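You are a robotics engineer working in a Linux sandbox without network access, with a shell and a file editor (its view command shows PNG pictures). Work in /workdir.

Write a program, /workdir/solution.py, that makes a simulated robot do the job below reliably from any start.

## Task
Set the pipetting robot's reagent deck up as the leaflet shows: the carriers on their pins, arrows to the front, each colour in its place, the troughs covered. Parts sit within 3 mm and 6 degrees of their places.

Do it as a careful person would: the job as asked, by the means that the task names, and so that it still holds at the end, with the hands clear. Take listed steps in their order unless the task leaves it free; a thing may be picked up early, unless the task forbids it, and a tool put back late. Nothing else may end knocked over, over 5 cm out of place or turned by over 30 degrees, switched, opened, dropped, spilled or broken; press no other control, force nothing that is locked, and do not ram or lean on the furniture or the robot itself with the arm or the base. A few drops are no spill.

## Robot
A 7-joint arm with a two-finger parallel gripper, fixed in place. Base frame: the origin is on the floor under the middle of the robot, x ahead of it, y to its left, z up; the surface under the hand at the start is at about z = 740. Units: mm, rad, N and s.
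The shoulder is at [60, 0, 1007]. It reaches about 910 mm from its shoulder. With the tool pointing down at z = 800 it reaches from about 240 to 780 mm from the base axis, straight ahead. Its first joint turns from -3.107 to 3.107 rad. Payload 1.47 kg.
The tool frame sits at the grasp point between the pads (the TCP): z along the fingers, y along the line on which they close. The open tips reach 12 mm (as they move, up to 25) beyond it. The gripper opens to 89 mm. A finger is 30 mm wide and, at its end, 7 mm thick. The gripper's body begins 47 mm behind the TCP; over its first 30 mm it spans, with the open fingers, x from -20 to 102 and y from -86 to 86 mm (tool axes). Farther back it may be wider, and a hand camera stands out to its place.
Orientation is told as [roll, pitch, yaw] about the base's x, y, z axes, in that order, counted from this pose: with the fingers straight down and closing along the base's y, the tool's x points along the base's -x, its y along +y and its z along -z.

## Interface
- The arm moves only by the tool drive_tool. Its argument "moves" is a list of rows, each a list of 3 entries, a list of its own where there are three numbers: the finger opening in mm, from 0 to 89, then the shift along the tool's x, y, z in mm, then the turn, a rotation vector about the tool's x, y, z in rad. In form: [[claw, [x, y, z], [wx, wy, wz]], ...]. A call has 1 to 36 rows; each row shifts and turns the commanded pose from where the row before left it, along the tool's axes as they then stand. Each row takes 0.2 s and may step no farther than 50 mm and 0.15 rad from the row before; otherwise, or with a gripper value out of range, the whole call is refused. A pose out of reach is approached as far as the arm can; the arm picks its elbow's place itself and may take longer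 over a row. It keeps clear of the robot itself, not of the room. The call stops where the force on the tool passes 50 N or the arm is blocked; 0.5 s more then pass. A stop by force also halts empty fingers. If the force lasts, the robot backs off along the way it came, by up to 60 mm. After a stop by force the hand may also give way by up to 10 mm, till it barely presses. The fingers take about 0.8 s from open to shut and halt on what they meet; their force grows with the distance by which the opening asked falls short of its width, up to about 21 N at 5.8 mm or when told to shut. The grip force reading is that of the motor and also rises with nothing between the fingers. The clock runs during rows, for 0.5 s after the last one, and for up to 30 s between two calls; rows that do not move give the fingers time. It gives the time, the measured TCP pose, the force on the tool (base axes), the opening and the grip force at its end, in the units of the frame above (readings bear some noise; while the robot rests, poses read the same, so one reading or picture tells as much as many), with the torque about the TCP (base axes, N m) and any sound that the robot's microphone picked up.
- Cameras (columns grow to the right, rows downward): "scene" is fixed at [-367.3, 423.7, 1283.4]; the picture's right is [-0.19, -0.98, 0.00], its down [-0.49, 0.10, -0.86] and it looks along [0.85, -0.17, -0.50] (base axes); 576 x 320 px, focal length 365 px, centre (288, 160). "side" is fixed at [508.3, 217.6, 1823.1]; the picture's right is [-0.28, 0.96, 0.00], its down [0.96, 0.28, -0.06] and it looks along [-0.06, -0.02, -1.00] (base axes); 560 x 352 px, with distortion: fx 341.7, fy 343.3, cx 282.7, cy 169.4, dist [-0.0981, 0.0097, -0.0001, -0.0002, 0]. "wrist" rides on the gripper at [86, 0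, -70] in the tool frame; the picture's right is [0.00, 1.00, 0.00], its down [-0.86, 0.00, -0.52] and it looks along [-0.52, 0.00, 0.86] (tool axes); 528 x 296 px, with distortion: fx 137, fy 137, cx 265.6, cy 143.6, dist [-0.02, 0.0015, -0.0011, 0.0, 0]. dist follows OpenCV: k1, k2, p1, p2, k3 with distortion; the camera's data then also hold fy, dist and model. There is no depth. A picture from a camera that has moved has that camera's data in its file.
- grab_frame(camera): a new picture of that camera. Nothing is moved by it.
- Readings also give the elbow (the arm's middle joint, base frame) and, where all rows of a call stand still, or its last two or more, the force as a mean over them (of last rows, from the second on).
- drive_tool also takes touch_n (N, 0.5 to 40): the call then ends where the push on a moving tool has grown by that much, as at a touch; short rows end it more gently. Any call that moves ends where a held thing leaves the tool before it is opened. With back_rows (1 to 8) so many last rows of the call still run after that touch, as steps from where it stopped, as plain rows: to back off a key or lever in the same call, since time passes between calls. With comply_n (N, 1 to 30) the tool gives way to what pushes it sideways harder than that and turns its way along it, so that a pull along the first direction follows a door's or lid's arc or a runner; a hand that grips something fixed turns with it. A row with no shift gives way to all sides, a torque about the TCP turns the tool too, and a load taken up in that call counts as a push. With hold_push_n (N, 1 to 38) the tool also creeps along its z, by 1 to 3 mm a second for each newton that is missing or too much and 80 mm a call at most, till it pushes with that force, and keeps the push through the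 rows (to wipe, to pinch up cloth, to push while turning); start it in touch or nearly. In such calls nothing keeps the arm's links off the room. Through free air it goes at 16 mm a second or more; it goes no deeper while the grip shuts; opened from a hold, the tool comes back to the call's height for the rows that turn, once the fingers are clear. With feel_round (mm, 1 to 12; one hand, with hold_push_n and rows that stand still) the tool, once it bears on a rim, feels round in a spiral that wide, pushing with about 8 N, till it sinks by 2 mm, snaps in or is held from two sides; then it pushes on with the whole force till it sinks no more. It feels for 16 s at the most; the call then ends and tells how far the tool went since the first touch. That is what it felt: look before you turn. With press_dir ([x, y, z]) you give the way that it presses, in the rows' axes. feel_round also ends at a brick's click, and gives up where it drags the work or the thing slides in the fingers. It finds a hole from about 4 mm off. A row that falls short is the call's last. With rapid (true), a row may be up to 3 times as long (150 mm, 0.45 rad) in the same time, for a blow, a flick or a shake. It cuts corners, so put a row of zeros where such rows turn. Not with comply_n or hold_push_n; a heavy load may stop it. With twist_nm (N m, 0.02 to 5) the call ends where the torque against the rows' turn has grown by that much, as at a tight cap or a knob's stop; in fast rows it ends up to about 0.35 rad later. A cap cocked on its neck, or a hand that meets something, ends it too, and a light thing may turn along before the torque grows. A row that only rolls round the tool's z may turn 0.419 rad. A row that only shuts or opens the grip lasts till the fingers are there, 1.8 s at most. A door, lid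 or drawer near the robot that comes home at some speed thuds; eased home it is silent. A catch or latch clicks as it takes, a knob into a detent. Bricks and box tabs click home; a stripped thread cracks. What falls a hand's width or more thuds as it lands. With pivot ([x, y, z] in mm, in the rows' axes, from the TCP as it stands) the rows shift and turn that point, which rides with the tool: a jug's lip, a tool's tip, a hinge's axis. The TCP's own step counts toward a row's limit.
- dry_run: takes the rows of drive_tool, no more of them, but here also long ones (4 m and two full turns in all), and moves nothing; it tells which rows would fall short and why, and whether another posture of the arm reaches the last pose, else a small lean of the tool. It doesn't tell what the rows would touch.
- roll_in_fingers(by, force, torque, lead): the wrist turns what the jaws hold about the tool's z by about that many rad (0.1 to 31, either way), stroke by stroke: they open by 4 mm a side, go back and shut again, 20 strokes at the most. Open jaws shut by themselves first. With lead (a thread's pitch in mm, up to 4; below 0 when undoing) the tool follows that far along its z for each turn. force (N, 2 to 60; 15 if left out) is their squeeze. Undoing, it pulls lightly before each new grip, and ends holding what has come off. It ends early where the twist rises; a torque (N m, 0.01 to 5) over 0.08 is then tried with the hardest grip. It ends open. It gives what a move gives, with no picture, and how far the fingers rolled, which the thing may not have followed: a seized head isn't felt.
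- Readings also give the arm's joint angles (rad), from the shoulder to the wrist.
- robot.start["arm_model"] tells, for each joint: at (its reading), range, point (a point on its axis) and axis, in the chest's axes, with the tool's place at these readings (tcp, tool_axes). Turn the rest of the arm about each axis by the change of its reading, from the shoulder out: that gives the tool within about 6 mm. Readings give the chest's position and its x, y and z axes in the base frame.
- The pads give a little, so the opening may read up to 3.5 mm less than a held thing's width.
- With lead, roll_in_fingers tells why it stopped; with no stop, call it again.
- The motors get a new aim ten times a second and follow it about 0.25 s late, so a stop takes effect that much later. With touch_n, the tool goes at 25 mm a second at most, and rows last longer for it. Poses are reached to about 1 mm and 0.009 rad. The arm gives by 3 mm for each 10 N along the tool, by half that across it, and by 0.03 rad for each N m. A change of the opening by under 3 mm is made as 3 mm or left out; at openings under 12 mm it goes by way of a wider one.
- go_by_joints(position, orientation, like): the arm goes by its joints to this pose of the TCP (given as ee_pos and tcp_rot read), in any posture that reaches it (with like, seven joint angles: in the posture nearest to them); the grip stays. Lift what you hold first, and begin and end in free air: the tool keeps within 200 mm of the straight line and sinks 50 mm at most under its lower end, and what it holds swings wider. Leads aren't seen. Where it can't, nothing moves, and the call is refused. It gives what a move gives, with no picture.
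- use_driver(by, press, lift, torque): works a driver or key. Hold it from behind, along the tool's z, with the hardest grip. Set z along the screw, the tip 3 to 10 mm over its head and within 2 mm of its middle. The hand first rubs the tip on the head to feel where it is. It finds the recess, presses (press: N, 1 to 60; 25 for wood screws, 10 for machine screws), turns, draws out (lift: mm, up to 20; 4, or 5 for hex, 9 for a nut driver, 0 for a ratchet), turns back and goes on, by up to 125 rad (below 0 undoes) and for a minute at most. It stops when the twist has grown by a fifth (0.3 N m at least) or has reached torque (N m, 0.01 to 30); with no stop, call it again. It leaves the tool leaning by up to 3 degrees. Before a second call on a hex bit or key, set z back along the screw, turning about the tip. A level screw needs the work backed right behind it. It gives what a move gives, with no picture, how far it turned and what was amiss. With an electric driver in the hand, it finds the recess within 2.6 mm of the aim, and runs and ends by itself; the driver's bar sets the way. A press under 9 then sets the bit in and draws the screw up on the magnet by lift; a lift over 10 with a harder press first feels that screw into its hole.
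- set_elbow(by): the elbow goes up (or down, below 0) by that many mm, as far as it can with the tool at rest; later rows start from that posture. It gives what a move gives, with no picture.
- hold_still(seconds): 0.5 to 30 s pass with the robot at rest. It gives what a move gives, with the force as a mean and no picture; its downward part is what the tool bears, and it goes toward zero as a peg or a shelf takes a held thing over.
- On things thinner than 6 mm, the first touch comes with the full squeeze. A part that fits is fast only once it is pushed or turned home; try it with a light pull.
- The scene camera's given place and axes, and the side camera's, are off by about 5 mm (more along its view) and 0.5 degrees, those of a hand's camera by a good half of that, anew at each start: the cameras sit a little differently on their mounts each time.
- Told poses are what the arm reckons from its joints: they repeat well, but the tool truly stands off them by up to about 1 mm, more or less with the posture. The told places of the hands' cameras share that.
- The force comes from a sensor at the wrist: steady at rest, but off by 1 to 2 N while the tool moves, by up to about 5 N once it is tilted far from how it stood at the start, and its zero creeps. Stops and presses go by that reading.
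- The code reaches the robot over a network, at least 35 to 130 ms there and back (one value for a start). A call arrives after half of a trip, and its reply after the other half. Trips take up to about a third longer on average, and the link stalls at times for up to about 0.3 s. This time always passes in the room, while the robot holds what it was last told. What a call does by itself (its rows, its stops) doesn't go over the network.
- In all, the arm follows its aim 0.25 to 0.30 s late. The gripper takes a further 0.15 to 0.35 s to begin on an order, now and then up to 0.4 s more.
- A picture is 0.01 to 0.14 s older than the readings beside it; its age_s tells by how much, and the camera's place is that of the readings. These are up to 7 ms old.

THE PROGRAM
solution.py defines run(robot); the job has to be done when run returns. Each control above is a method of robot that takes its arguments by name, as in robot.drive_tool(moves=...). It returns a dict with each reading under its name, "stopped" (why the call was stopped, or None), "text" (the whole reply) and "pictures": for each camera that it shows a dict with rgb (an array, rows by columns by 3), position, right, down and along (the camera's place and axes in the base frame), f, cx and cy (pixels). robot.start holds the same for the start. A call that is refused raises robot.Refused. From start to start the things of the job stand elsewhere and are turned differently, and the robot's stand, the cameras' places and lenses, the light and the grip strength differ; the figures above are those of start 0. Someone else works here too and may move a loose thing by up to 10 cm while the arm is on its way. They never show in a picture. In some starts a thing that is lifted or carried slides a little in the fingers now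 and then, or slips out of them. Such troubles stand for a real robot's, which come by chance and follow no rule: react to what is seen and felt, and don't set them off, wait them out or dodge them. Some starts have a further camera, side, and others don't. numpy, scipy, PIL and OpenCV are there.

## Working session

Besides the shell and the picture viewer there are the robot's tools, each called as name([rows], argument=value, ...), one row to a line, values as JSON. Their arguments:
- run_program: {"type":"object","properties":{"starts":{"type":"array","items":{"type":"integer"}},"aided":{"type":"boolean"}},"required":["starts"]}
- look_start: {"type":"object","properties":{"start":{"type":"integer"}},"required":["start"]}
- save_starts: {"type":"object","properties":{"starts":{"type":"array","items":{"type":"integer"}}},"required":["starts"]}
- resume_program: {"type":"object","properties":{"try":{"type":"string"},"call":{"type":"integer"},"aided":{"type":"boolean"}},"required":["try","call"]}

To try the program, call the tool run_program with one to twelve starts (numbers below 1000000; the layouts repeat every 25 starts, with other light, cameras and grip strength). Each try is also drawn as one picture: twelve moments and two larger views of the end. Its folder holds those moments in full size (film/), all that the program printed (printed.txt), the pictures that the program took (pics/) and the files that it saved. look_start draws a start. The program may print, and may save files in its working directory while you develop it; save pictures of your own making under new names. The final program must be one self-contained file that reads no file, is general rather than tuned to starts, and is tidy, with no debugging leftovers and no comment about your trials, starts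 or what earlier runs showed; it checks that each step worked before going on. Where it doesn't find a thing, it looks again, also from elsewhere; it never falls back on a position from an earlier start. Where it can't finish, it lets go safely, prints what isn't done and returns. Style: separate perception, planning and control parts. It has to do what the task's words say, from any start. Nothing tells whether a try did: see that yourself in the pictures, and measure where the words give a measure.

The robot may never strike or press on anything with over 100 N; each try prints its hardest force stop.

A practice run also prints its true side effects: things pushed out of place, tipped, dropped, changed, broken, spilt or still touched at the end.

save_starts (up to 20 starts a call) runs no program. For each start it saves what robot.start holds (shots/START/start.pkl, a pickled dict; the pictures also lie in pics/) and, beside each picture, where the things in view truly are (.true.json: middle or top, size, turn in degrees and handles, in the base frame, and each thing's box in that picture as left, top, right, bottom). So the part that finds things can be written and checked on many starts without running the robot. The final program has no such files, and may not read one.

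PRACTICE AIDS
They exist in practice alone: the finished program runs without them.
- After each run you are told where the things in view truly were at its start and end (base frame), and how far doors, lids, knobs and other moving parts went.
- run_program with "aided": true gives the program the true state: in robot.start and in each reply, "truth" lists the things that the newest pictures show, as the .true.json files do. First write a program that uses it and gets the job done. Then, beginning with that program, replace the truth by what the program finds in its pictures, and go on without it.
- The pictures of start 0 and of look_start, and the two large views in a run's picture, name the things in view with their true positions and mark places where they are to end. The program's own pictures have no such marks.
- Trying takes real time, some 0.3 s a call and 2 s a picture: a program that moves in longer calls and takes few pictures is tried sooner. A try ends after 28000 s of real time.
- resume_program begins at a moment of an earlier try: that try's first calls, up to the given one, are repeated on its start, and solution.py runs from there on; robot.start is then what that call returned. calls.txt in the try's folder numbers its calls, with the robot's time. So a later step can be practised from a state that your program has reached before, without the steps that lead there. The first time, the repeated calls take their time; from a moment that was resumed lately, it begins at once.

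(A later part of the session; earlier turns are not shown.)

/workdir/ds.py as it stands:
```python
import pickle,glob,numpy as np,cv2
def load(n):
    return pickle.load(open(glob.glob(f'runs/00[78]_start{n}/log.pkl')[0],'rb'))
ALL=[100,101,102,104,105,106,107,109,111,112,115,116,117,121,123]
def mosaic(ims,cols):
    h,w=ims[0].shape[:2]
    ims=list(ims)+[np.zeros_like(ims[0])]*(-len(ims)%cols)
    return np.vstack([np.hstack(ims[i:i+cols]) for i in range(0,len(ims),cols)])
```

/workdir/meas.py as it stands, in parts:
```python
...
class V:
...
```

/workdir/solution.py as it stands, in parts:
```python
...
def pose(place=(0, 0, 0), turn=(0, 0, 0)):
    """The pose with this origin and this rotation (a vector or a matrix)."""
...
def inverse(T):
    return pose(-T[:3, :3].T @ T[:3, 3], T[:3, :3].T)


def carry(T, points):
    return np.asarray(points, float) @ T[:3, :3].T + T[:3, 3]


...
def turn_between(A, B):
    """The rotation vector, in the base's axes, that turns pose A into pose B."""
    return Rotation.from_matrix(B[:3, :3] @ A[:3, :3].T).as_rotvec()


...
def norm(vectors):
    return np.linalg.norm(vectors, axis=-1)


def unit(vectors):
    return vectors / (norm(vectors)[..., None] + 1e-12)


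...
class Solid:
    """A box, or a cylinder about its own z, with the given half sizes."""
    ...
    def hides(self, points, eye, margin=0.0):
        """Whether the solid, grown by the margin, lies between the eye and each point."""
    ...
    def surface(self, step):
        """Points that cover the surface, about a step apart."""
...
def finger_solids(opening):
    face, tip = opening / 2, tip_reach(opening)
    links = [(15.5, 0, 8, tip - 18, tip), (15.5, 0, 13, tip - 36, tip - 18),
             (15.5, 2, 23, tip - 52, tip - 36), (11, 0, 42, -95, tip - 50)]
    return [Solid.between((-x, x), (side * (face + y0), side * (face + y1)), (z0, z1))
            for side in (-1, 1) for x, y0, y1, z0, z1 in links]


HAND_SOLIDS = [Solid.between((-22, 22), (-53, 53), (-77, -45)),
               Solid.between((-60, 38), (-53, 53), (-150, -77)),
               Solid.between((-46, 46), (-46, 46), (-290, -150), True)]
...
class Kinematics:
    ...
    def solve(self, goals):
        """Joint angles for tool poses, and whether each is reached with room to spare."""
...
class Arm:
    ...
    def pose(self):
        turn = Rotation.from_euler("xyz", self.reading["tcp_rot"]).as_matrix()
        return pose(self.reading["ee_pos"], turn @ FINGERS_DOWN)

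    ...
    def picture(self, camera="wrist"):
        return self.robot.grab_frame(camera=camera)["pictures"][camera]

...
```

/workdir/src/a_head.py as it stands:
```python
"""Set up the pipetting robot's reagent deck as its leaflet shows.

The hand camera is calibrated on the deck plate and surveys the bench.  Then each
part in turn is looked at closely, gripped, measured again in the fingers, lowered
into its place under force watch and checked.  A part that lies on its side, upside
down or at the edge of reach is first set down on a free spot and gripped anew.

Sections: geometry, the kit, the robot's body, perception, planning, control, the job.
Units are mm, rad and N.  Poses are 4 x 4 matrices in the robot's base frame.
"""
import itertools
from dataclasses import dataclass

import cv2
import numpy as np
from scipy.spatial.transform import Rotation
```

View /workdir/v/a.png

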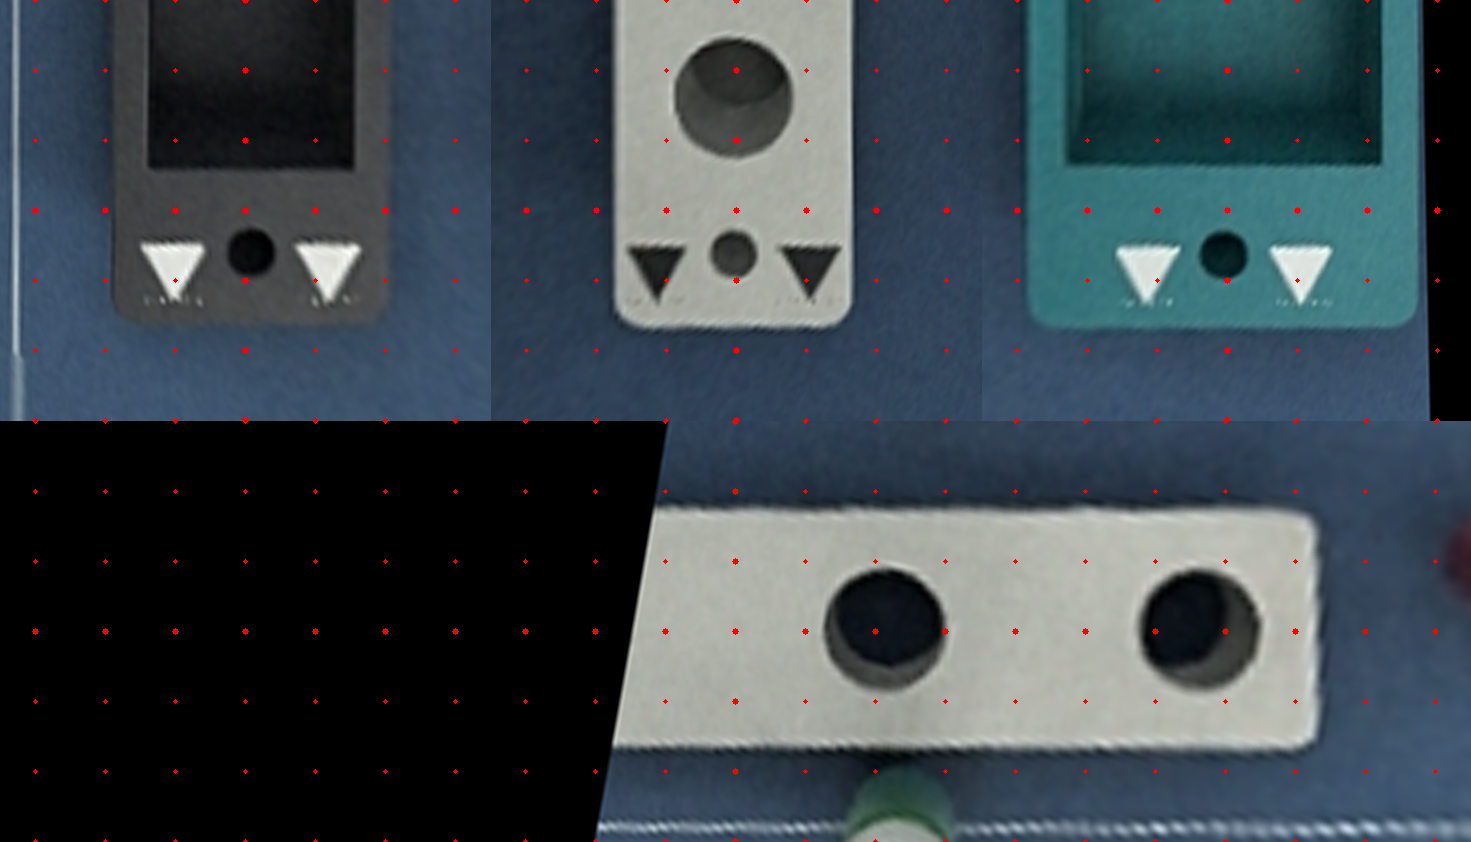

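View /workdir/v/b.png

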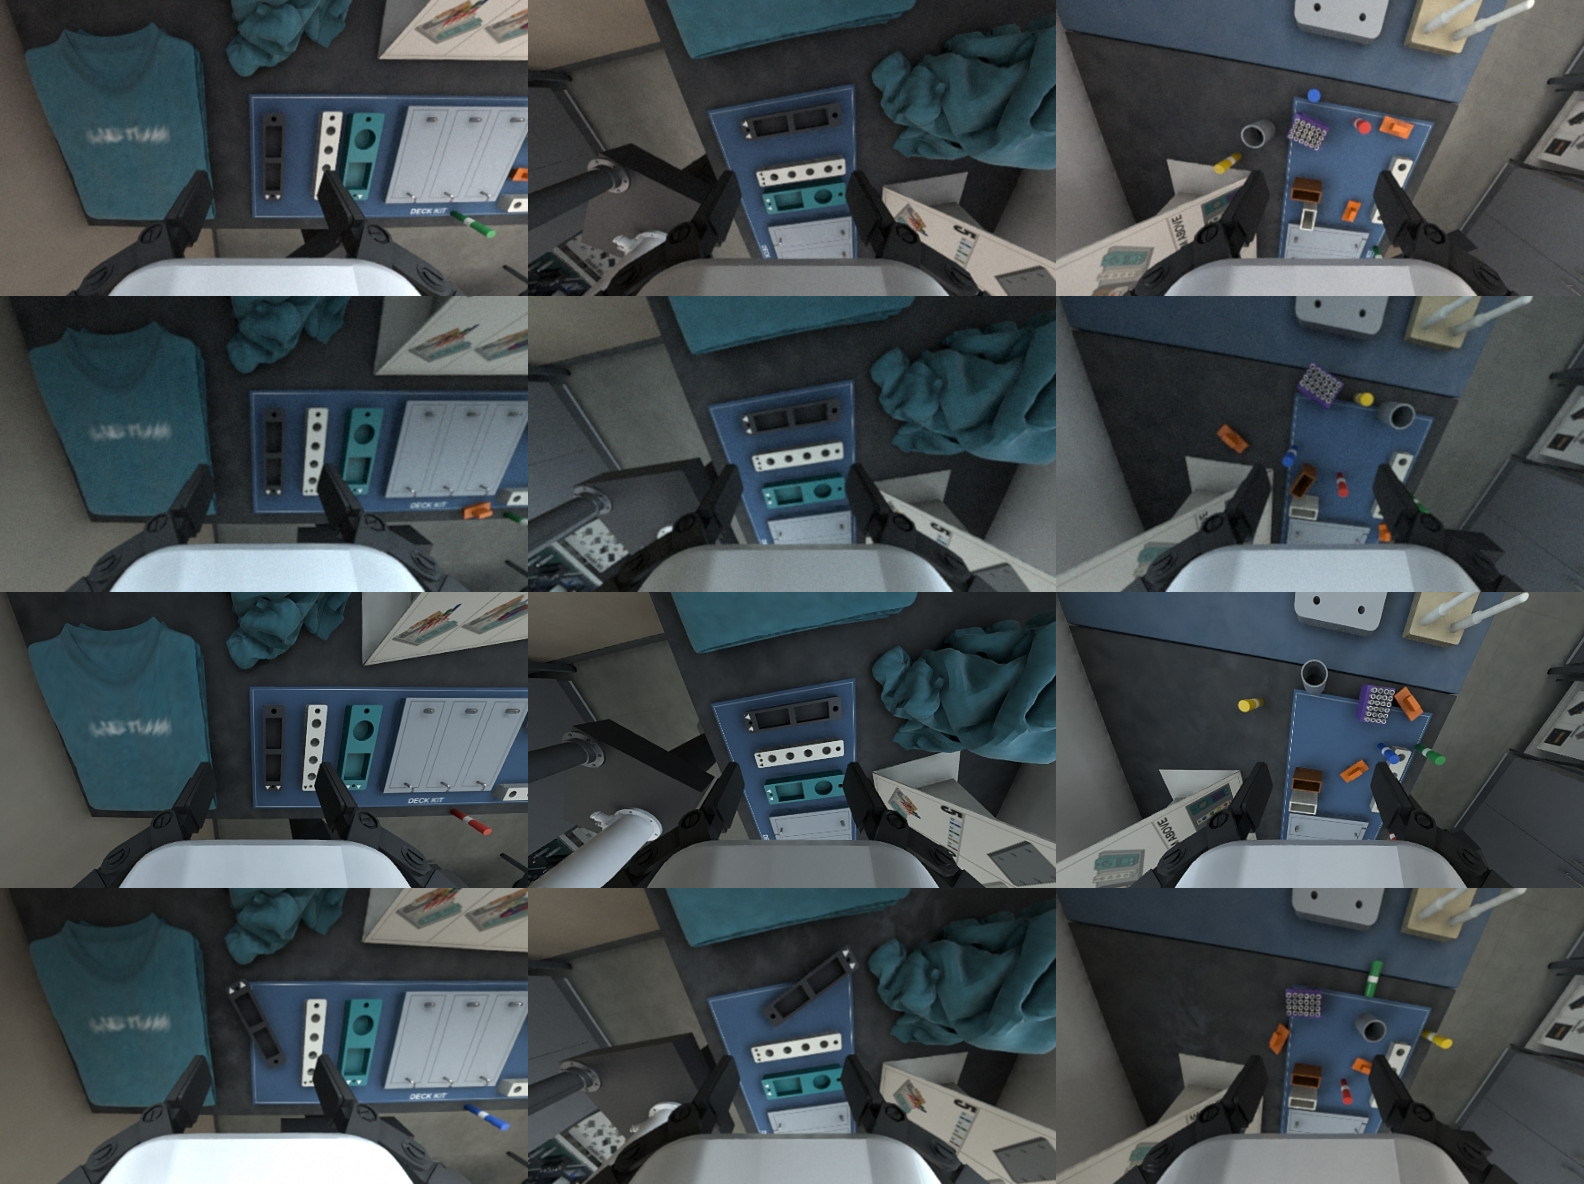

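```bash
cd /workdir && cat > src/c_kit.py <<'E'


# ========================================================================= the kit

TABLE = 740.0                        # the bench top in the base frame
BOARD, PLATE = 8.0, 22.5             # the tops of the kit's board and deck plate above the bench
LANES, PIN = (-82, 0, 82), 76.5      # the pins stand at these x, and at y = -PIN and +PIN
CARRIER, POCKET = 20.0, 15.0         # a carrier's height and the depth of its pockets


def outline(width, length=None, corner=0.0, at=(0, 0)):
    """An anticlockwise rectangle with rounded corners; without a length, a circle."""
    if length is None:
        length, corner = width, width / 2
    angles = (np.arange(24 if corner else 4) + 0.5) * np.pi / (12 if corner else 2)
    out = np.stack([np.cos(angles), np.sin(angles)], 1)
    return at + np.sign(out) * (np.array([width, length]) / 2 - corner) + 1.004 * corner * out


def at_height(points, z):
    return np.column_stack([points, np.broadcast_to(z, len(points))])


def between(low, high, step):
    """The middles of equal stretches, each about a step long."""
    count = max(1, round((high - low) / step))
    return low + (np.arange(count) + 0.5) * (high - low) / count


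def walk(polygon, step):
    """Evenly spaced points round a polygon, and its direction at each."""
    sides = np.roll(polygon, -1, 0) - polygon
    ends = np.cumsum(norm(sides))
    way = between(0, ends[-1], min(step, ends[-1] / 6))
    side = np.searchsorted(ends, way)
    along = unit(sides[side])
    return polygon[side] + sides[side] - (ends[side] - way)[:, None] * along, along


def is_within(polygon, points):
    contour = polygon.astype(np.float32)
    return np.array([cv2.pointPolygonTest(contour, tuple(p[:2]), False) > 0 for p in points], bool)


class Shape:
    """A thing's solids, visible edges and coloured skin.  Its origin is the middle of its foot.

    An edge row holds a point, a direction and the normals of the two faces that meet there.
    A skin row holds a point and a normal.
    """

    def __init__(self, step):
        self.step, self.solids, self.skin = step, [], {}
        self.edges = np.zeros((0, 4, 3))

    def add_edges(self, *columns):
        self.edges = np.vstack([self.edges, np.stack(np.broadcast_arrays(*columns), 1)])

    def add_skin(self, colour, points, normals):
        rows = np.stack(np.broadcast_arrays(points, normals), 1)
        self.skin[colour] = np.vstack([self.skin.get(colour, rows[:0]), rows])

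    def prism(self, polygon, bottom, top, colour, rims=(-1, 1)):
        """Add an upright prism; rims names its visible ends, -1 below and 1 above."""
        (x0, y0), (x1, y1) = polygon.min(0), polygon.max(0)
        is_round = len(polygon) > 4 and np.ptp(norm(polygon - polygon.mean(0))) < 0.01
        self.solids.append(Solid.between((x0, x1), (y0, y1), (bottom, top), is_round))
        points, along = walk(polygon, self.step)
        along = at_height(along, 0)
        grid = np.array(list(itertools.product(between(x0, x1, self.step), between(y0, y1, self.step))))
        for side in rims:
            z = top if side > 0 else bottom
            self.add_edges(at_height(points, z), along, side * Z, np.cross(along, Z))
            self.add_skin(colour, at_height(grid[is_within(polygon, grid)], z), side * Z)
        walls = np.cross(at_height(unit(np.roll(polygon, -1, 0) - polygon), 0), Z)
        for z in between(bottom, top, self.step):
            self.add_edges(at_height(polygon, z), Z, walls, np.roll(walls, 1, 0))
            self.add_skin(colour, at_height(points, z), np.cross(along, Z))
        return self

    def mark(self, polygon, z, side=1, colour=None):
        """Draw an outline on an upper or lower face: a hole's rim or a printed sign."""
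        points, along = walk(polygon, self.step)
        self.add_edges(at_height(points, z), at_height(along, 0), side * Z, side * Z)
        for name, rows in self.skin.items():
            self.skin[name] = rows[~(is_within(polygon, rows[:, 0]) & (rows[:, 0, 2] == z))]
        if colour:
            self.add_skin(colour, at_height([polygon.mean(0)], z), side * Z)
        return self

    def moved(self, T):
        out = Shape(self.step)
        out.solids = [solid.moved(T) for solid in self.solids]
        out.edges = self.edges @ T[:3, :3].T
        out.edges[:, 0] += T[:3, 3]
        for colour, rows in self.skin.items():
            out.add_skin(colour, carry(T, rows[:, 0]), rows[:, 1] @ T[:3, :3].T)
        return out

    @cached_property
    def hull(self):
        return np.vstack([solid.surface(self.step) for solid in self.solids])

    @cached_property
    def size(self):
        return np.ptp(self.hull, axis=0)

    @cached_property
    def middle(self):
        return self.hull.min(0) + self.size / 2


def carrier_shape(width, colour, ink, pockets):
    shape = Shape(6).prism(outline(width, 174, 4), 0, CARRIER, colour)
    for y, bore in ((-PIN, 6.7), (PIN, 9.7)):
        shape.mark(outline(bore, at=(0, y)), CARRIER).mark(outline(bore, at=(0, y)), 0, -1)
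    for x in (-11, 11):
        shape.mark(np.array([(x - 4.5, -75.3), (x, -84), (x + 4.5, -75.3)]), CARRIER, colour=ink)
    for pocket in pockets:
        shape.mark(pocket, CARRIER)
    return shape


def trough_shape(colour):
    return Shape(5).prism(outline(28, 58), 0, 40, colour).mark(outline(22, 52), 40)


def lid_shape():
    shape = Shape(4).prism(outline(21, 51), 0, 7, "orange", rims=(-1,))
    return shape.prism(outline(28, 58), 7, 10, "orange").prism(outline(12, 26), 10, 23, "orange", rims=(1,))


def vial_shape(colour):
    shape = Shape(4).prism(outline(14.4), 0, 2, colour, rims=(-1,))
    shape.prism(outline(16), 2, 23, colour, rims=()).prism(outline(16.2), 23, 33, "white")
    return shape.prism(outline(16), 33, 47, colour, rims=()).prism(outline(17.6), 47, 59, colour, rims=(1,))


def rack_shape():
    shape = Shape(5).prism(outline(44, 58), 0, 36, "purple").mark(outline(36, 54), 36)
    shape.edges = Shape(5).prism(outline(44, 58), 0, 36, "purple").edges
    shape.solids.append(Solid.between((-17, 17), (-26, 26), (36, 46)))
    return shape


def cup_shape():
    return Shape(5).prism(outline(38), 0, 54, "grey").mark(outline(33.2), 54)


def deck_shape():
    """The board with its deck plate, pins and storage rack; y runs toward the back."""
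    shape = Shape(14).prism(outline(820, 270, at=(0, -15)), 0, BOARD, "board", rims=(1,))
    shape.prism(outline(250, 200), BOARD, PLATE - 0.5, "plate")
    shape.prism(outline(170, 34, 4, at=(249, -110)), BOARD, 24, "white")
    for x in (181.5, 226.5, 271.5, 316.5):
        shape.mark(outline(17, at=(x, -110)), 24)
    shape.solids += [Solid.between((x - 4, x + 4), (y - 4, y + 4), (BOARD, 35), True)
                     for x in LANES for y in (-PIN, PIN)]
    return shape


def leaflet_shape():
    """A sheet that leans back on a strut; the origin is the middle of its lower edge."""
    shape = Shape(20).prism(outline(420, 297, at=(0, 148.5)), -2, 0, "white", rims=(1,))
    shape = shape.moved(pose((0, 0, 2), X * np.radians(62)))
    shape.solids += [Solid.between((-210, 210), (0, 193), (0, 3))]
    return shape
E
sed -i 's/^from dataclasses import dataclass/from dataclasses import dataclass\nfrom functools import cached_property/' src/a_head.py
cat > src/e_perception.py <<'E'


# ====================================================================== perception

class View:
    """A picture of the hand camera, freed of distortion, with the maps drawn from it."""

    def __init__(self, picture, tool, opening):
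        self.f, self.centre = picture["f"], np.array([picture["cx"], picture["cy"]]) - 0.5
        square = np.array([[self.f, 0, self.centre[0]], [0, self.f, self.centre[1]], [0, 0, 1]])
        lens = square.copy()
        lens[1, 1] = picture.get("fy", self.f)
        self.size = np.array(picture["rgb"].shape[1::-1])
        grid = cv2.initUndistortRectifyMap(lens, np.array(picture.get("dist", [0.0] * 5)), None, square,
                                           tuple(self.size), cv2.CV_32FC1)
        self.rgb = cv2.remap(picture["rgb"].astype(np.float32), *grid, cv2.INTER_CUBIC,
                             borderMode=cv2.BORDER_REPLICATE)
        axes = Rotation.from_matrix(np.transpose([picture["right"], picture["down"], picture["along"]]))
        self.told = pose(picture["position"], axes.as_matrix())
        self.hand = [solid.moved(tool) for solid in finger_solids(opening) + HAND_SOLIDS[:1]]
        self.correct(np.eye(4), np.full(3, np.percentile(self.rgb, 85)))

    def correct(self, mount, white):
        """Take on the camera's true place on its mount and its white balance."""
        self.frame, self.white, self.maps = self.told @ mount, white, {}
        self.eye, self.inward = self.frame[:3, 3], inverse(self.frame)
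        return self

    def pixels(self, points):
        """Project points given in the camera's frame; tell which fall into the picture."""
        depth = points[..., 2:]
        uv = self.f * points[..., :2] / np.maximum(depth, 1) + self.centre
        return uv, (depth[..., 0] > 10) & ((uv > 3) & (uv < self.size - 4)).all(-1)

    def sees(self, points, solids=()):
        """Which points are in the picture and hidden neither by the hand nor by the solids."""
        seen = self.pixels(carry(self.inward, points))[1]
        for group, margin in ((self.hand, 0.5), (solids, -0.4)):
            for solid in group:
                seen[seen] = ~solid.hides(points[seen], self.eye, margin)
        return seen

    def sample(self, uv):
        uv = uv.astype(np.float32)
        return cv2.remap(self.rgb, uv[..., 0], uv[..., 1], cv2.INTER_LINEAR, borderMode=cv2.BORDER_REPLICATE)


def showing(edges, eyes):
    """Which edges show from each eye: creases with a face toward it, smooth ones only in outline."""
    first, second = (eyes @ edges[:, i].T > (edges[:, 0] * edges[:, i]).sum(1) for i in (2, 3))
    bend = (edges[:, 2] * edges[:, 3]).sum(1)
    return np.where((bend > 0.7) & (bend < 0.999), first != second, first | second)


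def trace(shape, T, view, reach, solids):
    """Look across a shape's edges for the picture's edges, up to reach pixels away.

    Gives the edge points and their gradients (pixels a mm) in the camera's frame,
    how far off the picture's edge lies from each, and how distinct that is (0 to 1).
    """
    edges = shape.edges[showing(shape.edges, carry(inverse(T), view.eye))]
    edges = edges[view.sees(carry(T, edges[:, 0]), [s.moved(T) for s in shape.solids] + solids)]
    points, along = carry(view.inward @ T, edges[:, 0]), edges[:, 1] @ (view.inward @ T)[:3, :3].T
    if not len(points):
        return points, points, np.zeros(0), np.zeros(0)
    plane = np.cross(points, along)
    plane /= norm(plane[:, :2])[:, None] + 1e-9
    normal, steps = plane[:, None, :2], np.arange(-reach - 1, reach + 1.01, 0.25)
    line = view.pixels(points)[0][:, None] + steps[:, None] * normal
    profile = np.mean([view.sample(line + k * normal[..., ::-1] * [1, -1]) for k in (-1, 0, 1)], axis=0)
    rise, steps = norm(profile[:, 6:] - profile[:, :-6]), steps[4:-4]
    before, here, after = rise[:, :-2], rise[:, 1:-1], rise[:, 2:]
    peaks = here * ((here >= before) & (here > after))
    best = np.arange(len(points)), np.argmax(peaks * np.exp(-0.6 * (steps / reach) ** 2), 1)
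    bend = np.minimum(before - 2 * here + after, -1e-6)
    offset = steps[best[1]] + np.clip(0.125 * ((before - after) / bend)[best], -0.25, 0.25)
    faint = 0.06 * profile.mean((1, 2)) + 0.03 * view.white.mean()
    return points, plane * view.f / points[:, 2:], offset, peaks[best] ** 2 / (peaks[best] ** 2 + faint ** 2)


def fit(shape, T, views, slack, solids=(), reaches=(4, 3, 2, 1.5, 1.5), mount=None):
    """Move a shape's pose until its edges lie on those of the pictures.

    slack tells how far the pose is expected to be off, along and about the shape's own axes.
    Given a mount, the camera's place on it is fitted too, and comes back with the pose.
    """
    slack = np.r_[slack, [3, 3, 3, 0.006, 0.006, 0.006] if mount is not None else np.zeros(6)] + 1e-6
    start, change = T, np.zeros(12)
    for reach in reaches:
        rows, offsets, weights = [], [], []
        for view in views:
            points, slope, offset, weight = trace(shape, T, view, reach, list(solids))
            own = inverse(view.inward @ T)
            own_slope = slope @ own[:3, :3].T
            rows.append(np.hstack([own_slope, np.cross(carry(own, points) - shape.middle, own_slope),
                                   -slope, -np.cross(points, slope)]))
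            offsets.append(offset)
            weights.append(weight)
        rows, offsets, weights = np.vstack(rows), np.concatenate(offsets), np.concatenate(weights)
        step = np.zeros(12)
        for scale in reach * np.array([1, 0.5, 0.3, 0.3]):
            pull = rows.T * (weights / (1 + ((offsets - rows @ step) / scale) ** 2))
            step = np.linalg.solve(pull @ rows + np.diag(slack ** -2), pull @ offsets - change / slack ** 2)
        change += step
        T = start @ pose(shape.middle + change[:3], change[3:6]) @ pose(-shape.middle)
        if mount is not None:
            for view in views:
                view.correct(mount @ pose(change[6:9], change[9:]), view.white)
    return T if mount is None else (T, mount @ pose(change[6:9], change[9:]))
E
cat > build.sh <<'E'
#!/bin/bash
# ./build.sh [extra dev file] -> solution.py ; ./build.sh lib -> lib.py
cd /workdir
if [ "$1" = lib ]; then cat src/*.py > lib.py; else cat src/*.py $1 > solution.py; fi
E
chmod +x build.sh; ./build.sh lib
cat >> ds.py <<'E'
from lib import *
def views_of(d): return [View(e['pic'],e['T'],e['w']) for e in d['log']]
def tr(d,name): return [t for t in d['truth'] if t['name']==name]
def truth_pose(t): return pose((*t['centre'][:2],t['foot_top_z'][0]),Z*np.radians(t['yaw']))
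def deck_truth(d):
    T=truth_pose(tr(d,'deck plate')[0]);T[2,3]=740;return T
def overlay(view,items,s=2,gain=None):
    im=cv2.resize(np.clip(view.rgb[...,::-1]*(gain or 170/view.white.mean()),0,255).astype(np.uint8),None,fx=s,fy=s,interpolation=cv2.INTER_CUBIC)
    for shape,T in items:
        e=shape.edges[showing(shape.edges,carry(inverse(T),view.eye))];P=carry(T,e[:,0])
        P=P[view.sees(P,[x.moved(T) for x in shape.solids])]
        for u in view.pixels(carry(view.inward,P))[0]: cv2.circle(im,tuple(np.round(((u+.5)*s-.5)*8).astype(int)),6,(255,0,255),-1,cv2.LINE_AA,3)
    return im
E
cat > t1.py <<'E'
from ds import *
import time
np.set_printoptions(precision=2,suppress=True,linewidth=160)
DK=deck_shape();cal={}
for n in ALL:
    d=load(n);V=views_of(d);T0=deck_truth(d);t=time.time()
    T,m=fit(DK,T0,V[1:6],[5,5,1,.003,.003,.03],mount=np.eye(4),reaches=(6,4,3,2,1.5,1.5))
    T2,m2=fit(DK,T,V[1:],[5,5,1,.003,.003,.03],mount=m,reaches=(3,2,1.5,1.5))
    e=inverse(T0)@T;e2=inverse(T0)@T2
    r=np.concatenate([o[2][o[3]>.5] for o in [trace(DK,T2,v,1.5,[]) for v in V[1:]]])
    print(n,e[:3,3],turn_between(np.eye(4),e)*1000,'|',m[:3,3],turn_between(np.eye(4),m)*1000,'|',m2[:3,3]-m[:3,3],turn_between(m,m2)*1000,round(np.median(abs(r))*1.48,2),round(time.time()-t,1))
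    cal[n]=(T2,m2)
pickle.dump(cal,open('cal.pkl','wb'))
cv2.imwrite('v/a.png',mosaic([overlay(v,[(DK,T2)],1.5) for v in V[1:7]],2))
E
python t1.py
```

```text
100 [-0.81  0.1  -1.52] [ 2.7  -0.09 -4.98] | [ 0.5  -1.53  3.11] [-0.29 -2.05  2.29] | [-0.43 -0.05  0.73] [ 1.44  2.53 -4.25] 0.49 0.3
101 [-0.65 -1.24 -0.35] [3.38 0.66 2.48] | [-1.08  3.19 -0.97] [ 0.05 -4.28 -3.24] | [-0.23  0.31  0.58] [2.66 0.1  2.24] 0.46 0.3
102 [-0.63 -0.33 -0.1 ] [ 3.52 -0.14 -0.29] | [ 0.73 -0.2   0.24] [0.08 2.22 0.65] | [-0.05  0.2   0.63] [ 1.68  0.16 -0.15] 0.42 0.3
104 [ 0.11 -0.03 -0.22] [ 4.88 -0.87 -0.67] | [ 1.7   2.19 -4.64] [-6.54  2.67  5.87] | [-0.11  0.07  0.55] [1.78 0.2  0.55] 0.39 0.3
105 [ 3.74 -2.91 -1.14] [ 3.1  -3.34 -3.13] | [0.38 0.31 1.59] [ 0.41 -2.37  4.32] | [-0.92  0.73  2.34] [ 7.91  3.7  -1.74] 0.72 0.3
106 [-0.67  0.41 -0.7 ] [ 4.56  1.39 -0.4 ] | [-1.15  1.28 -4.92] [-0.6   1.93 -1.44] | [-0.18 -0.17  0.5 ] [0.54 0.54 0.28] 0.46 0.3
107 [ 0.37  0.14 -0.38] [ 1.76 -2.02 -1.75] | [-0.51  0.21 -0.4 ] [-0.29  1.84  3.94] | [0.01 0.14 0.55] [ 1.93  0.29 -2.04] 0.48 0.2
109 [-0.09  0.34 -1.67] [ 4.32 -0.22 -2.58] | [-1.11  0.67  1.31] [ 0.17 -1.5   8.04] | [-0.36 -0.13  0.57] [ 0.57  1.63 -1.2 ] 0.41 0.3
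111 [-0.39 -0.09 -0.5 ] [ 4.08 -2.27 -3.11] | [ 5.05  0.09 -3.67] [0.15 0.21 2.46] | [-0.03  0.31  0.43] [ 2.31  0.67 -2.41] 0.46 0.3
112 [-0.15  0.11 -0.63] [ 4.53 -0.08 -0.49] | [-1.55 -2.37  1.29] [2.02 1.61 5.88] | [ 0.06 -0.29  0.91] [ 0.66  0.14 -0.39] 0.44 0.2
115 [-0.08 -1.54 -0.44] [ 2.56 -0.24  4.01] | [ 2.66 -0.24 -3.21] [-3.94  0.7  -2.12] | [ 0.33 -0.08  0.85] [ 1.43 -2.48  4.62] 0.44 0.2
116 [ 0.79  0.43 -0.79] [ 3.94 -2.23 -4.56] | [ 0.88 -3.33 -4.03] [-6.76 -3.96  2.15] | [-0.31 -0.2   0.42] [ 0.47  1.78 -2.67] 0.4 0.3
117 [-0.08 -1.48 -1.42] [ 2.43 -1.46 -1.23] | [-1.91  0.68  3.2 ] [-2.66 -3.2  -5.58] | [ 0.29 -0.15  1.23] [ 2.22 -1.01  0.31] 0.62 0.3
121 [-0.12  0.37 -0.64] [ 3.83 -1.67  0.52] | [ 3.27  0.57 -1.55] [-2.54 -0.79  5.03] | [0.18 0.34 0.37] [ 1.97 -0.95  0.54] 0.43 0.2
123 [ 0.17 -0.09 -0.89] [ 4.35 -0.04  1.55] | [-1.14 -1.22 -1.5 ] [-5.38 -2.51 -1.2 ] | [ 0.13 -0.07  0.61] [ 1.19 -0.63  1.85] 0.39 0.3
```

View /workdir/v/a.png

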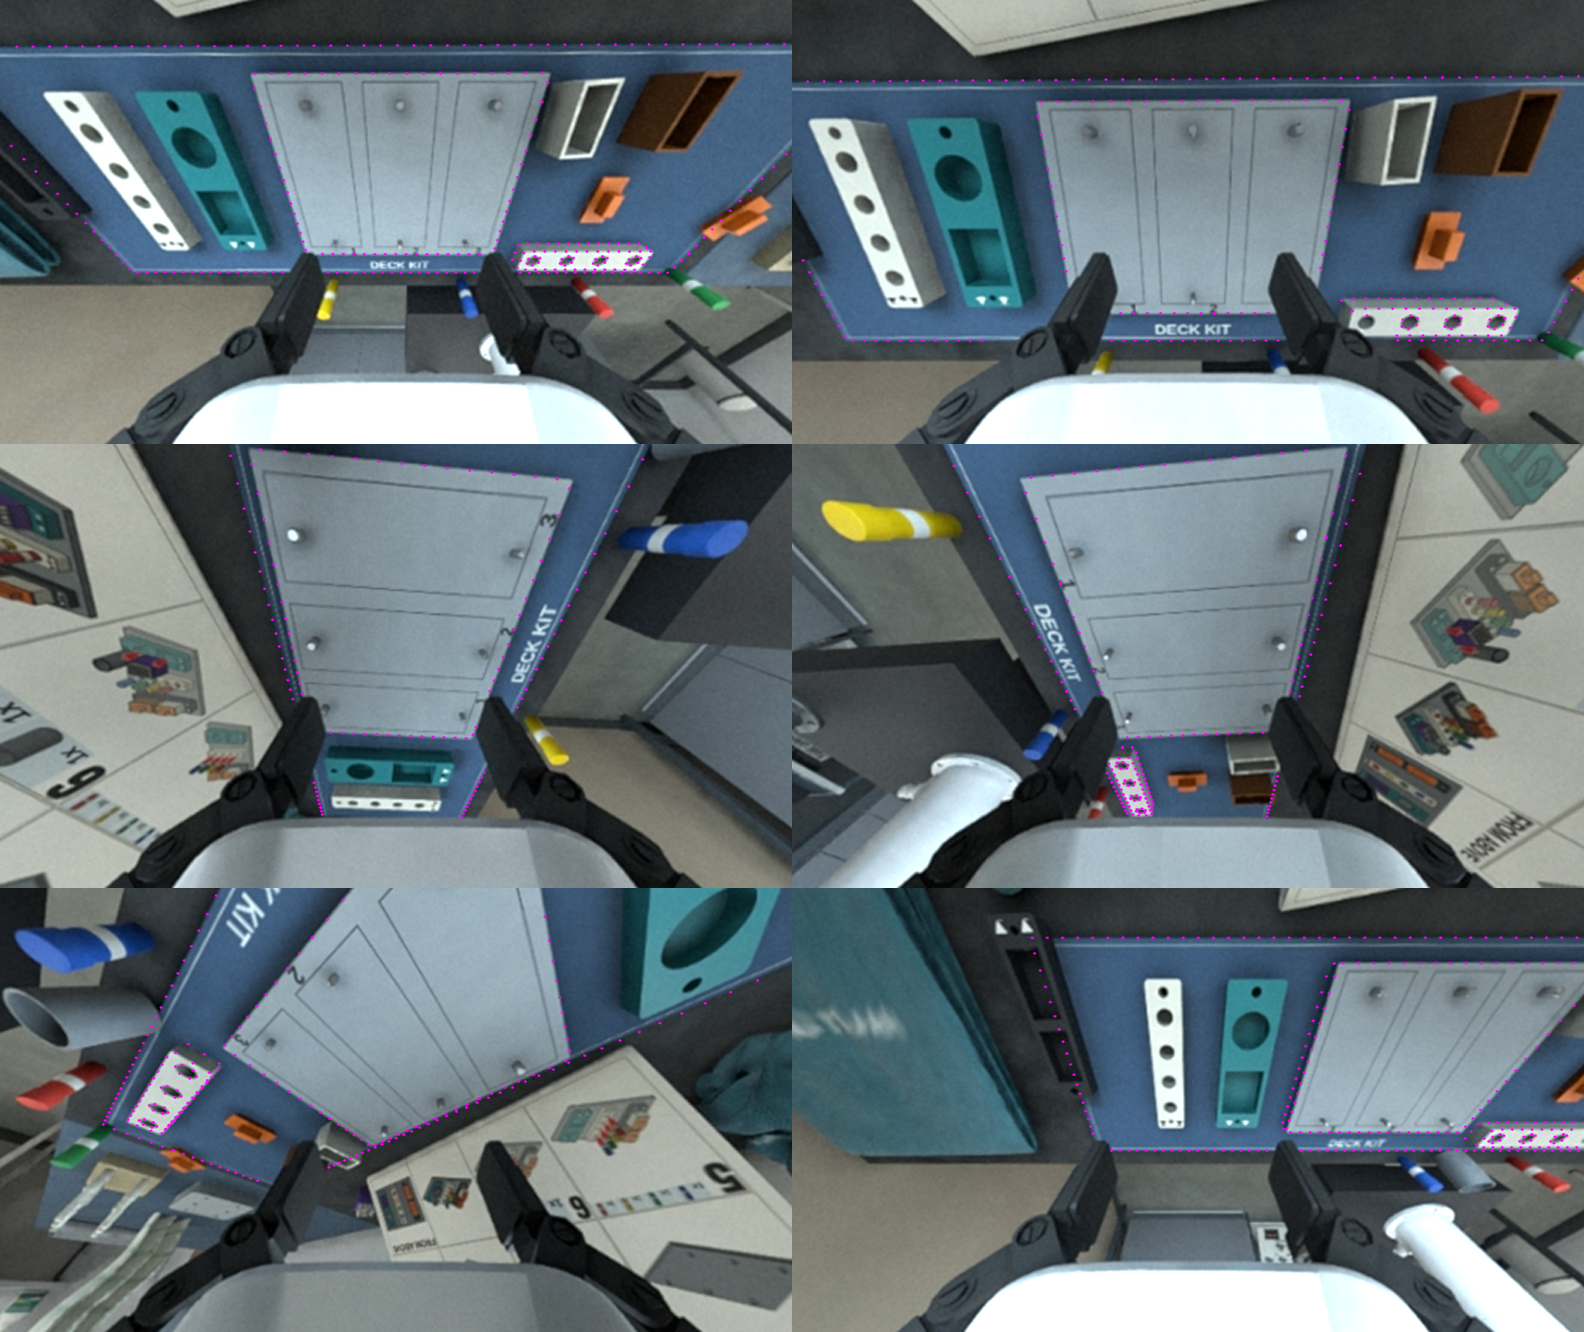

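```bash
cd /workdir && cat m1.py; cat > t2.py <<'E'
from ds import *
np.set_printoptions(precision=2,suppress=True,linewidth=160)
DK=deck_shape();cal=pickle.load(open('cal.pkl','rb'))
# residual (mm, outward) per edge group
from collections import defaultdict
G=defaultdict(list)
for n in ALL:
    d=load(n);V=views_of(d);T,m=cal[n]
    for k,v in enumerate(V[1:6]):
        v.correct(m,v.white)
        p,s,o,w=trace(DK,T,v,2.5,[]);own=inverse(v.inward@T);P=carry(own,p);S=s@own[:3,:3].T
        for q,g,oo,ww in zip(P,S,o,w):
            if ww<.3:continue
            z=round(q[2],1)
            for key,ax,val in(('L',0,-125),('R',0,125),('F',1,-100),('B',1,100),('bF',1,-150),('bB',1,120)):
                if abs(q[ax]-val)<.01 and z in(8,22): G[key,z,k].append(oo*np.sign(g[ax]*val))
for k in sorted(G): 
    if len(G[k])>20: print(k,len(G[k]),np.percentile(G[k],[15,50,85]))
E
python t2.py
```

```text
from meas import *
L=[l for l in pickle.load(open('runs/005_start22/log.pkl','rb')) if 'pic' in l]
VS=[V(l['pic']) for l in L]
def deck(p): return place(rect(0,0,250,200,p['z'],n=30),p['x'],p['y'],p['yaw'])
def vc(p): return place(np.vstack([rect(0,0,p['vw'],p['vl'],p['vz'],6),circ(0,p['by'],p['bd'],p['vz']),circ(0,p['fy'],p['fd'],p['vz'])]+[circ(0,p['v0']+k*p['pitch'],p['vd'],p['vz']) for k in(-1.5,-.5,.5,1.5)]),p['vx'],p['vy'],p['vyaw'])
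def tc(p): return place(np.vstack([rect(0,0,p['tw'],p['tl'],p['tz'],6),circ(0,p['by'],p['bd'],p['tz']),circ(0,p['cy'],p['cd'],p['tz'],30),rect(0,p['ry'],p['rw'],p['rl'],p['tz'])]),p['tx'],p['ty'],p['tyaw'])
def kc(p): return place(np.vstack([rect(0,0,p['kw'],p['kl'],p['kz'],6),circ(0,p['by'],p['bd'],p['kz']),rect(0,p['p1'],p['pw'],p['pl'],p['kz']),rect(0,p['p2'],p['pw'],p['pl'],p['kz'])]),p['kx'],p['ky'],p['kyaw'])
p,c,_=solve(VS[1:17],deck,dict(x=425,y=-70,yaw=-90,z=760),sched=(7,5,3,2,1.5));print(c)
c0=c
x0=dict(p,vw=34,vl=174,vz=768,by=77,bd=9.6,fy=-77,fd=6.6,v0=0,pitch=36,vd=17,vx=425,vy=217,vyaw=-90,tw=56,tl=174,tz=768,cy=41,cd=39,ry=-34,rw=45,rl=59,tx=425,ty=128,tyaw=-90,kw=40,kl=174,kz=768,p1=35,p2=-35,pw=29,pl=59,kx=425,ky=295,kyaw=-90)
al=lambda p:np.vstack([deck(p),vc(p),tc(p),kc(p)])
p,c,_=solve(VS[1:26],al,x0,calib=c,sched=(3,2))
p,c,_=solve(VS[1:26],al,p,sched=(4,3,2,1.5,1.5));print(c)
pickle.dump((p,c),open('c22.pkl','wb'))
p,c,_=solve(VS[1:26],al,p,sched=(4,3,2,1.5,1.5),free=10);print(c)
('B', np.float64(22.0), 0) 267 [0.15 0.32 0.45]
('B', np.float64(22.0), 1) 269 [0.07 0.32 0.5 ]
('B', np.float64(22.0), 2) 206 [-0.11  0.02  0.18]
('B', np.float64(22.0), 3) 202 [-0.24 -0.04  0.11]
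('B', np.float64(22.0), 4) 270 [0.05 0.25 0.48]
('F', np.float64(22.0), 0) 239 [0.07 0.36 0.51]
('F', np.float64(22.0), 1) 181 [0.03 0.38 0.54]
('F', np.float64(22.0), 2) 209 [0.13 0.32 0.57]
('F', np.float64(22.0), 3) 204 [0.11 0.32 0.53]
('F', np.float64(22.0), 4) 169 [-0.12  0.06  0.35]
('L', np.float64(22.0), 0) 202 [-0.16  0.09  0.26]
('L', np.float64(22.0), 1) 163 [-0.22  0.1   0.38]
('L', np.float64(22.0), 2) 193 [-0.27  0.03  0.32]
('L', np.float64(22.0), 3) 177 [0.02 0.3  0.55]
('L', np.float64(22.0), 4) 176 [-0.02  0.27  0.54]
('R', np.float64(22.0), 0) 207 [-0.04  0.18  0.39]
('R', np.float64(22.0), 1) 165 [-0.02  0.28  0.52]
('R', np.float64(22.0), 2) 185 [0.07 0.37 0.57]
('R', np.float64(22.0), 3) 189 [0.03 0.3  0.55]
('R', np.float64(22.0), 4) 164 [-0.16  0.1   0.37]
('bB', np.float64(8.0), 0) 696 [-0.46 -0.21 -0.03]
('bB', np.float64(8.0), 1) 687 [-0.62 -0.35 -0.15]
('bB', np.float64(8.0), 2) 364 [-1.45 -0.77  0.12]
('bB', np.float64(8.0), 3) 376 [-1.37 -0.89 -0.56]
('bB', np.float64(8.0), 4) 524 [-1.81 -1.27 -0.36]
('bF', np.float64(8.0), 0) 747 [-1.35 -0.17  0.1 ]
('bF', np.float64(8.0), 1) 542 [-1.37 -0.52 -0.12]
('bF', np.float64(8.0), 2) 403 [-1.51 -0.44  0.03]
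('bF', np.float64(8.0), 3) 404 [-1.36 -0.33  0.03]
('bF', np.float64(8.0), 4) 403 [-0.46 -0.12  0.08]
```

```bash
cd /workdir && cat > t3.py <<'E'
from ds import *
import lib
np.set_printoptions(precision=2,suppress=True,linewidth=160)
DK=deck_shape();cal=pickle.load(open('cal.pkl','rb'))
DK.edges=DK.edges[(DK.edges[:,0,2]>21)]
D={n:load(n) for n in ALL}
for gam in (1,1.5,2.2):
  out=[]
  for n in ALL:
    d=D[n];V=views_of(d);T0=deck_truth(d)
    for v in V: v.rgb=150*(np.maximum(v.rgb,0)/150)**gam
    T,m=fit(DK,T0,V[1:6],[5,5,3,.01,.01,.03],mount=np.eye(4),reaches=(6,4,3,2,1.5,1.5))
    T2,m2=fit(DK,T,V[1:],[5,5,3,.01,.01,.03],mount=m,reaches=(3,2,1.5,1.5))
    e=inverse(T0)@T;e2=inverse(T0)@T2
    r=np.concatenate([o[2][o[3]>.5] for o in [trace(DK,T2,v,1.5,[]) for v in V[1:]]])
    out.append(np.r_[e[:3,3],turn_between(np.eye(4),e)*1000,m[:3,3],turn_between(np.eye(4),m)*1000,m2[:3,3]-m[:3,3],turn_between(m,m2)*1000,np.median(abs(r))*1.48])
  out=np.array(out);print(gam);print(out.mean(0));print(out.std(0))
  if gam==2.2: print(out[:,-1])
E
python t3.py
```

```text
1
[ 0.03 -0.11 -0.5   2.64  1.91  0.11  0.29  0.32 -0.37  0.22  0.11  0.53  0.11  0.05  0.08  0.21 -0.47  0.92  0.26]
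[0.5  0.66 0.57 1.31 1.26 2.44 1.92 1.6  2.92 2.57 2.19 3.31 0.26 0.24 0.35 0.81 1.23 2.06 0.04]
1.5
[ 0.02 -0.13 -0.58  2.66  1.53 -0.02  0.35  0.34 -0.52  0.17 -0.06  0.45  0.09  0.01  0.34  0.6  -0.43  0.97  0.25]
[0.5  0.65 0.61 1.22 1.24 2.51 1.92 1.61 2.95 2.51 2.09 3.57 0.27 0.26 0.29 0.77 1.27 2.16 0.03]
2.2
[ 0.02 -0.14 -0.71  2.42  1.   -0.23  0.4   0.33 -0.67  0.12 -0.24  0.59  0.08 -0.06  0.59  0.94 -0.32  0.8   0.28]
[0.5  0.66 0.63 1.24 1.29 2.53 1.92 1.61 2.96 2.5  2.06 3.58 0.29 0.27 0.28 0.87 1.26 2.27 0.03]
[0.29 0.31 0.26 0.25 0.28 0.3  0.26 0.26 0.26 0.26 0.35 0.24 0.32 0.29 0.24]
```

```bash
cd /workdir && cat > t4.py <<'E'
from ds import *
from collections import defaultdict
np.set_printoptions(precision=2,suppress=True,linewidth=160)
DK=deck_shape();PL=deck_shape();PL.edges=PL.edges[(PL.edges[:,0,2]>21)]
SH={'trough carrier':carrier_shape(40,'black','white',[outline(29.3,59.3,at=(0,y)) for y in(-35,35)]),
'vial carrier':carrier_shape(34,'white','black',[outline(17,at=(0,y)) for y in(-54,-18,18,54)]),
'tip carrier':carrier_shape(56,'teal','white',[outline(45.3,59.3,at=(0,-34)),outline(39,at=(0,40))]),
'reagent trough':trough_shape('T'),'trough lid':lid_shape(),'dye vial':vial_shape('V'),'pipette tip rack':rack_shape(),'used tip cup':cup_shape()}
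def skin(shape,T,v,col,solids):
    r=shape.skin[col];P=carry(T,r[:,0]);N=r[:,1]@T[:3,:3].T
    ok=((unit(v.eye-P)*N).sum(1)>.3)&(norm(v.eye-P)<400);P=P[ok];N=N[ok]
    ok=v.sees(P,solids);P=P[ok]
    if not len(P):return np.zeros((0,4))
    return np.c_[v.sample(v.pixels(carry(v.inward,P))[0][None])[0],N[ok,2]]
C=defaultdict(list);cal={};GT={}
for n in ALL:
    d=load(n);V=views_of(d);T0=deck_truth(d)
    T,m=fit(PL,T0,V[1:6],[5,5,3,.01,.01,.03],mount=np.eye(4),reaches=(6,4,3,2,1.5,1.5))
    pl=[np.median(skin(DK,T,v,'plate',DK.moved(T).solids)[:,:3],0) for v in V[1:6]]
    white=np.median(pl,0);cal[n]=(T,m,white)
    print(n,white,np.mean(pl,1)/white.mean(),V[0].white[0])
    for v in V:v.correct(m,white)
    things=[]
    for t in d['truth']:
        if t['name'] in SH:
            P=truth_pose(t);S=SH[t['name']]
            if t['tilt']==0:
                P2=fit(S,P,V[1:],[2,2,2,.01,.01,.03],reaches=(2,1.5,1.5));things.append((t['name'],S,P2,P))
    solids=DK.moved(T).solids+[s.moved(P) for _,S,P,_ in things for s in S.solids]
    for name,S,P,P0 in things+[('deck',DK,T,T)]:
        GT.setdefault(name,[]).append(np.r_[(inverse(T)@P)[:3,3]-(inverse(T0)@P0)[:3,3]])
        for col in S.skin:
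            c=np.vstack([skin(S,P,v,col,solids) for v in V[1:]]);c[:,:3]/=white
            if not len(c):continue
            md=np.median(c,0)
            if col=='T': col='brown' if md[0]>1.5*md[2] else 'whiteT'
            if col=='V': col='blue' if md[2]>max(md[:2]) else 'green' if md[1]>1.4*md[0] else 'red' if md[0]>1.8*md[1] else 'yellow'
            if col=='white' and name!='vial carrier': col='white '+name
            if col=='black' and name=='vial carrier':col='ink'
            C[col].append((n,c))
    g=np.array([(x,y,0) for x in range(-100,400,10) for y in (-170,140,150)]);P=carry(T,g)
    C['table'].append((n,np.vstack([np.c_[v.sample(v.pixels(carry(v.inward,P[v.sees(P,solids)]))[0][None])[0]/white,np.ones(v.sees(P,solids).sum())] for v in V[1:] if v.sees(P,solids).any()])))
pickle.dump(cal,open('cal.pkl','wb'));pickle.dump(dict(C),open('col.pkl','wb'))
for k,v in GT.items(): print(k,np.mean(v,0),np.std(v,0))
for k,v in C.items():
    c=np.vstack([x for _,x in v]);s=c[:,:3].sum(1)+.15
    f=np.c_[(c[:,0]-c[:,1])/s,(c[:,2]-c[:,1])/s,np.log(s/3)]
    print(k.ljust(22),len(c),np.median(c[:,:3],0),*[np.percentile(f[:,i],[10,50,90]) for i in range(3)])
E
python t4.py
```

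```text
100 [138.43 145.72 153.08] [1.07 1.05 0.92 0.99 1.  ] 156.12254
101 [144.75 158.88 164.03] [1.   0.94 0.9  1.01 1.03] 144.966
102 [152.84 153.97 149.41] [1.   0.99 1.15 0.98 1.04] 160.38547
104 [139.95 142.63 144.59] [0.97 0.99 1.   1.07 1.02] 148.54921
105 [116.94 128.   133.63] [0.98 1.03 1.   0.98 1.01] 123.87886
106 [119.47 128.35 138.45] [0.95 0.99 1.   1.1  1.06] 150.13252
107 [102.62 116.81 125.7 ] [1.09 1.03 0.99 1.   0.95] 151.82161
109 [125.86 144.14 156.91] [1.   0.87 1.01 0.95 1.02] 135.36371
111 [120.96 136.95 146.48] [1.06 0.96 0.93 1.02 1.  ] 136.55353
112 [116.01 133.67 139.33] [1.13 1.03 1.   1.   0.95] 127.46142
115 [143.98 148.12 151.74] [1.   0.93 1.   1.   1.05] 151.77129
116 [124.06 137.35 147.22] [1.02 1.   0.98 0.92 1.19] 145.28384
117 [107.77 112.6  113.88] [1.   1.01 0.98 0.96 1.05] 127.11204
121 [141.94 154.14 162.21] [0.97 1.01 0.96 1.03 1.  ] 137.80934
123 [104.99 118.74 126.12] [0.98 1.   0.98 1.   1.08] 122.61744
trough carrier [-0.04  0.03 -0.83] [0.51 0.61 0.21]
vial carrier [-0.23 -0.07 -0.76] [0.61 0.48 0.2 ]
tip carrier [-0.07  0.01 -0.78] [0.31 0.3  0.23]
reagent trough [-0.06  0.26  0.68] [0.4  0.5  0.81]
trough lid [0.15 0.17 0.37] [0.35 0.65 0.44]
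dye vial [0.24 0.29 1.25] [0.4  0.63 0.76]
pipette tip rack [0.11 0.46 0.47] [0.3  0.76 0.6 ]
used tip cup [0.1  0.46 0.89] [0.28 0.76 0.45]
deck [-0.03  0.1   0.5 ] [0.5  0.66 0.57]
black                  7262 [0.31 0.31 0.31] [-0.04 -0.    0.01] [-0.    0.01  0.05] [-1.59 -1.02 -0.8 ]
white trough carrier   98 [1.5  1.43 1.35] [0.01 0.02 0.02] [-0.02 -0.02 -0.01] [0.28 0.39 0.5 ]
white                  19652 [1.34 1.26 1.16] [0.01 0.02 0.02] [-0.03 -0.02 -0.02] [-0.45  0.27  0.4 ]
ink                    189 [0.57 0.54 0.49] [-0.01  0.01  0.02] [-0.05 -0.03 -0.02] [-1.18 -0.54 -0.17]
teal                   23999 [0.33 0.72 0.73] [-0.25 -0.2  -0.15] [0.   0.01 0.03] [-1.25 -0.44 -0.25]
white tip carrier      215 [1.44 1.5  1.44] [-0.03 -0.01  0.  ] [-0.02 -0.01 -0.01] [0.3  0.41 0.52]
whiteT                 11646 [0.79 0.75 0.71] [0.   0.02 0.03] [-0.03 -0.02 -0.01] [-0.63 -0.23  0.31]
orange                 16412 [1.25 0.66 0.34] [0.18 0.25 0.32] [-0.18 -0.13 -0.07] [-0.73 -0.22  0.02]
brown                  8568 [0.43 0.27 0.18] [0.08 0.16 0.19] [-0.13 -0.09 -0.02] [-1.37 -1.06 -0.53]
red                    5241 [0.84 0.32 0.3 ] [0.14 0.32 0.42] [-0.03 -0.02  0.04] [-1.2  -0.63 -0.18]
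white dye vial         2344 [0.97 0.92 0.86] [-0.01  0.02  0.06] [-0.06 -0.02  0.02] [-0.29 -0.04  0.2 ]
yellow                 4870 [0.93 0.76 0.24] [0.04 0.08 0.1 ] [-0.33 -0.24 -0.11] [-1.03 -0.37  0.14]
green                  3803 [0.27 0.6  0.38] [-0.31 -0.22 -0.11] [-0.22 -0.15 -0.04] [-1.27 -0.76 -0.25]
blue                   4305 [0.26 0.42 0.73] [-0.14 -0.09 -0.04] [0.1  0.19 0.26] [-1.25 -0.64 -0.17]
purple                 2512 [0.4  0.29 0.57] [0.04 0.08 0.11] [0.13 0.21 0.23] [-1.05 -0.75 -0.41]
grey                   4689 [0.53 0.54 0.56] [-0.02 -0.    0.01] [-0.01  0.01  0.02] [-0.82 -0.52 -0.17]
board                  52021 [0.43 0.54 0.68] [-0.07 -0.06 -0.04] [0.04 0.08 0.08] [-0.78 -0.51 -0.3 ]
plate                  33983 [1.01 1.   1.  ] [-0.  0.  0.] [-0.  0.  0.] [-0.1   0.05  0.15]
white deck             3170 [1.28 1.21 1.11] [0.   0.02 0.02] [-0.03 -0.02 -0.01] [-0.41  0.22  0.43]
table                  16054 [0.39 0.37 0.36] [0.   0.01 0.02] [-0.02 -0.01 -0.  ] [-1.06 -0.85 -0.65]
```

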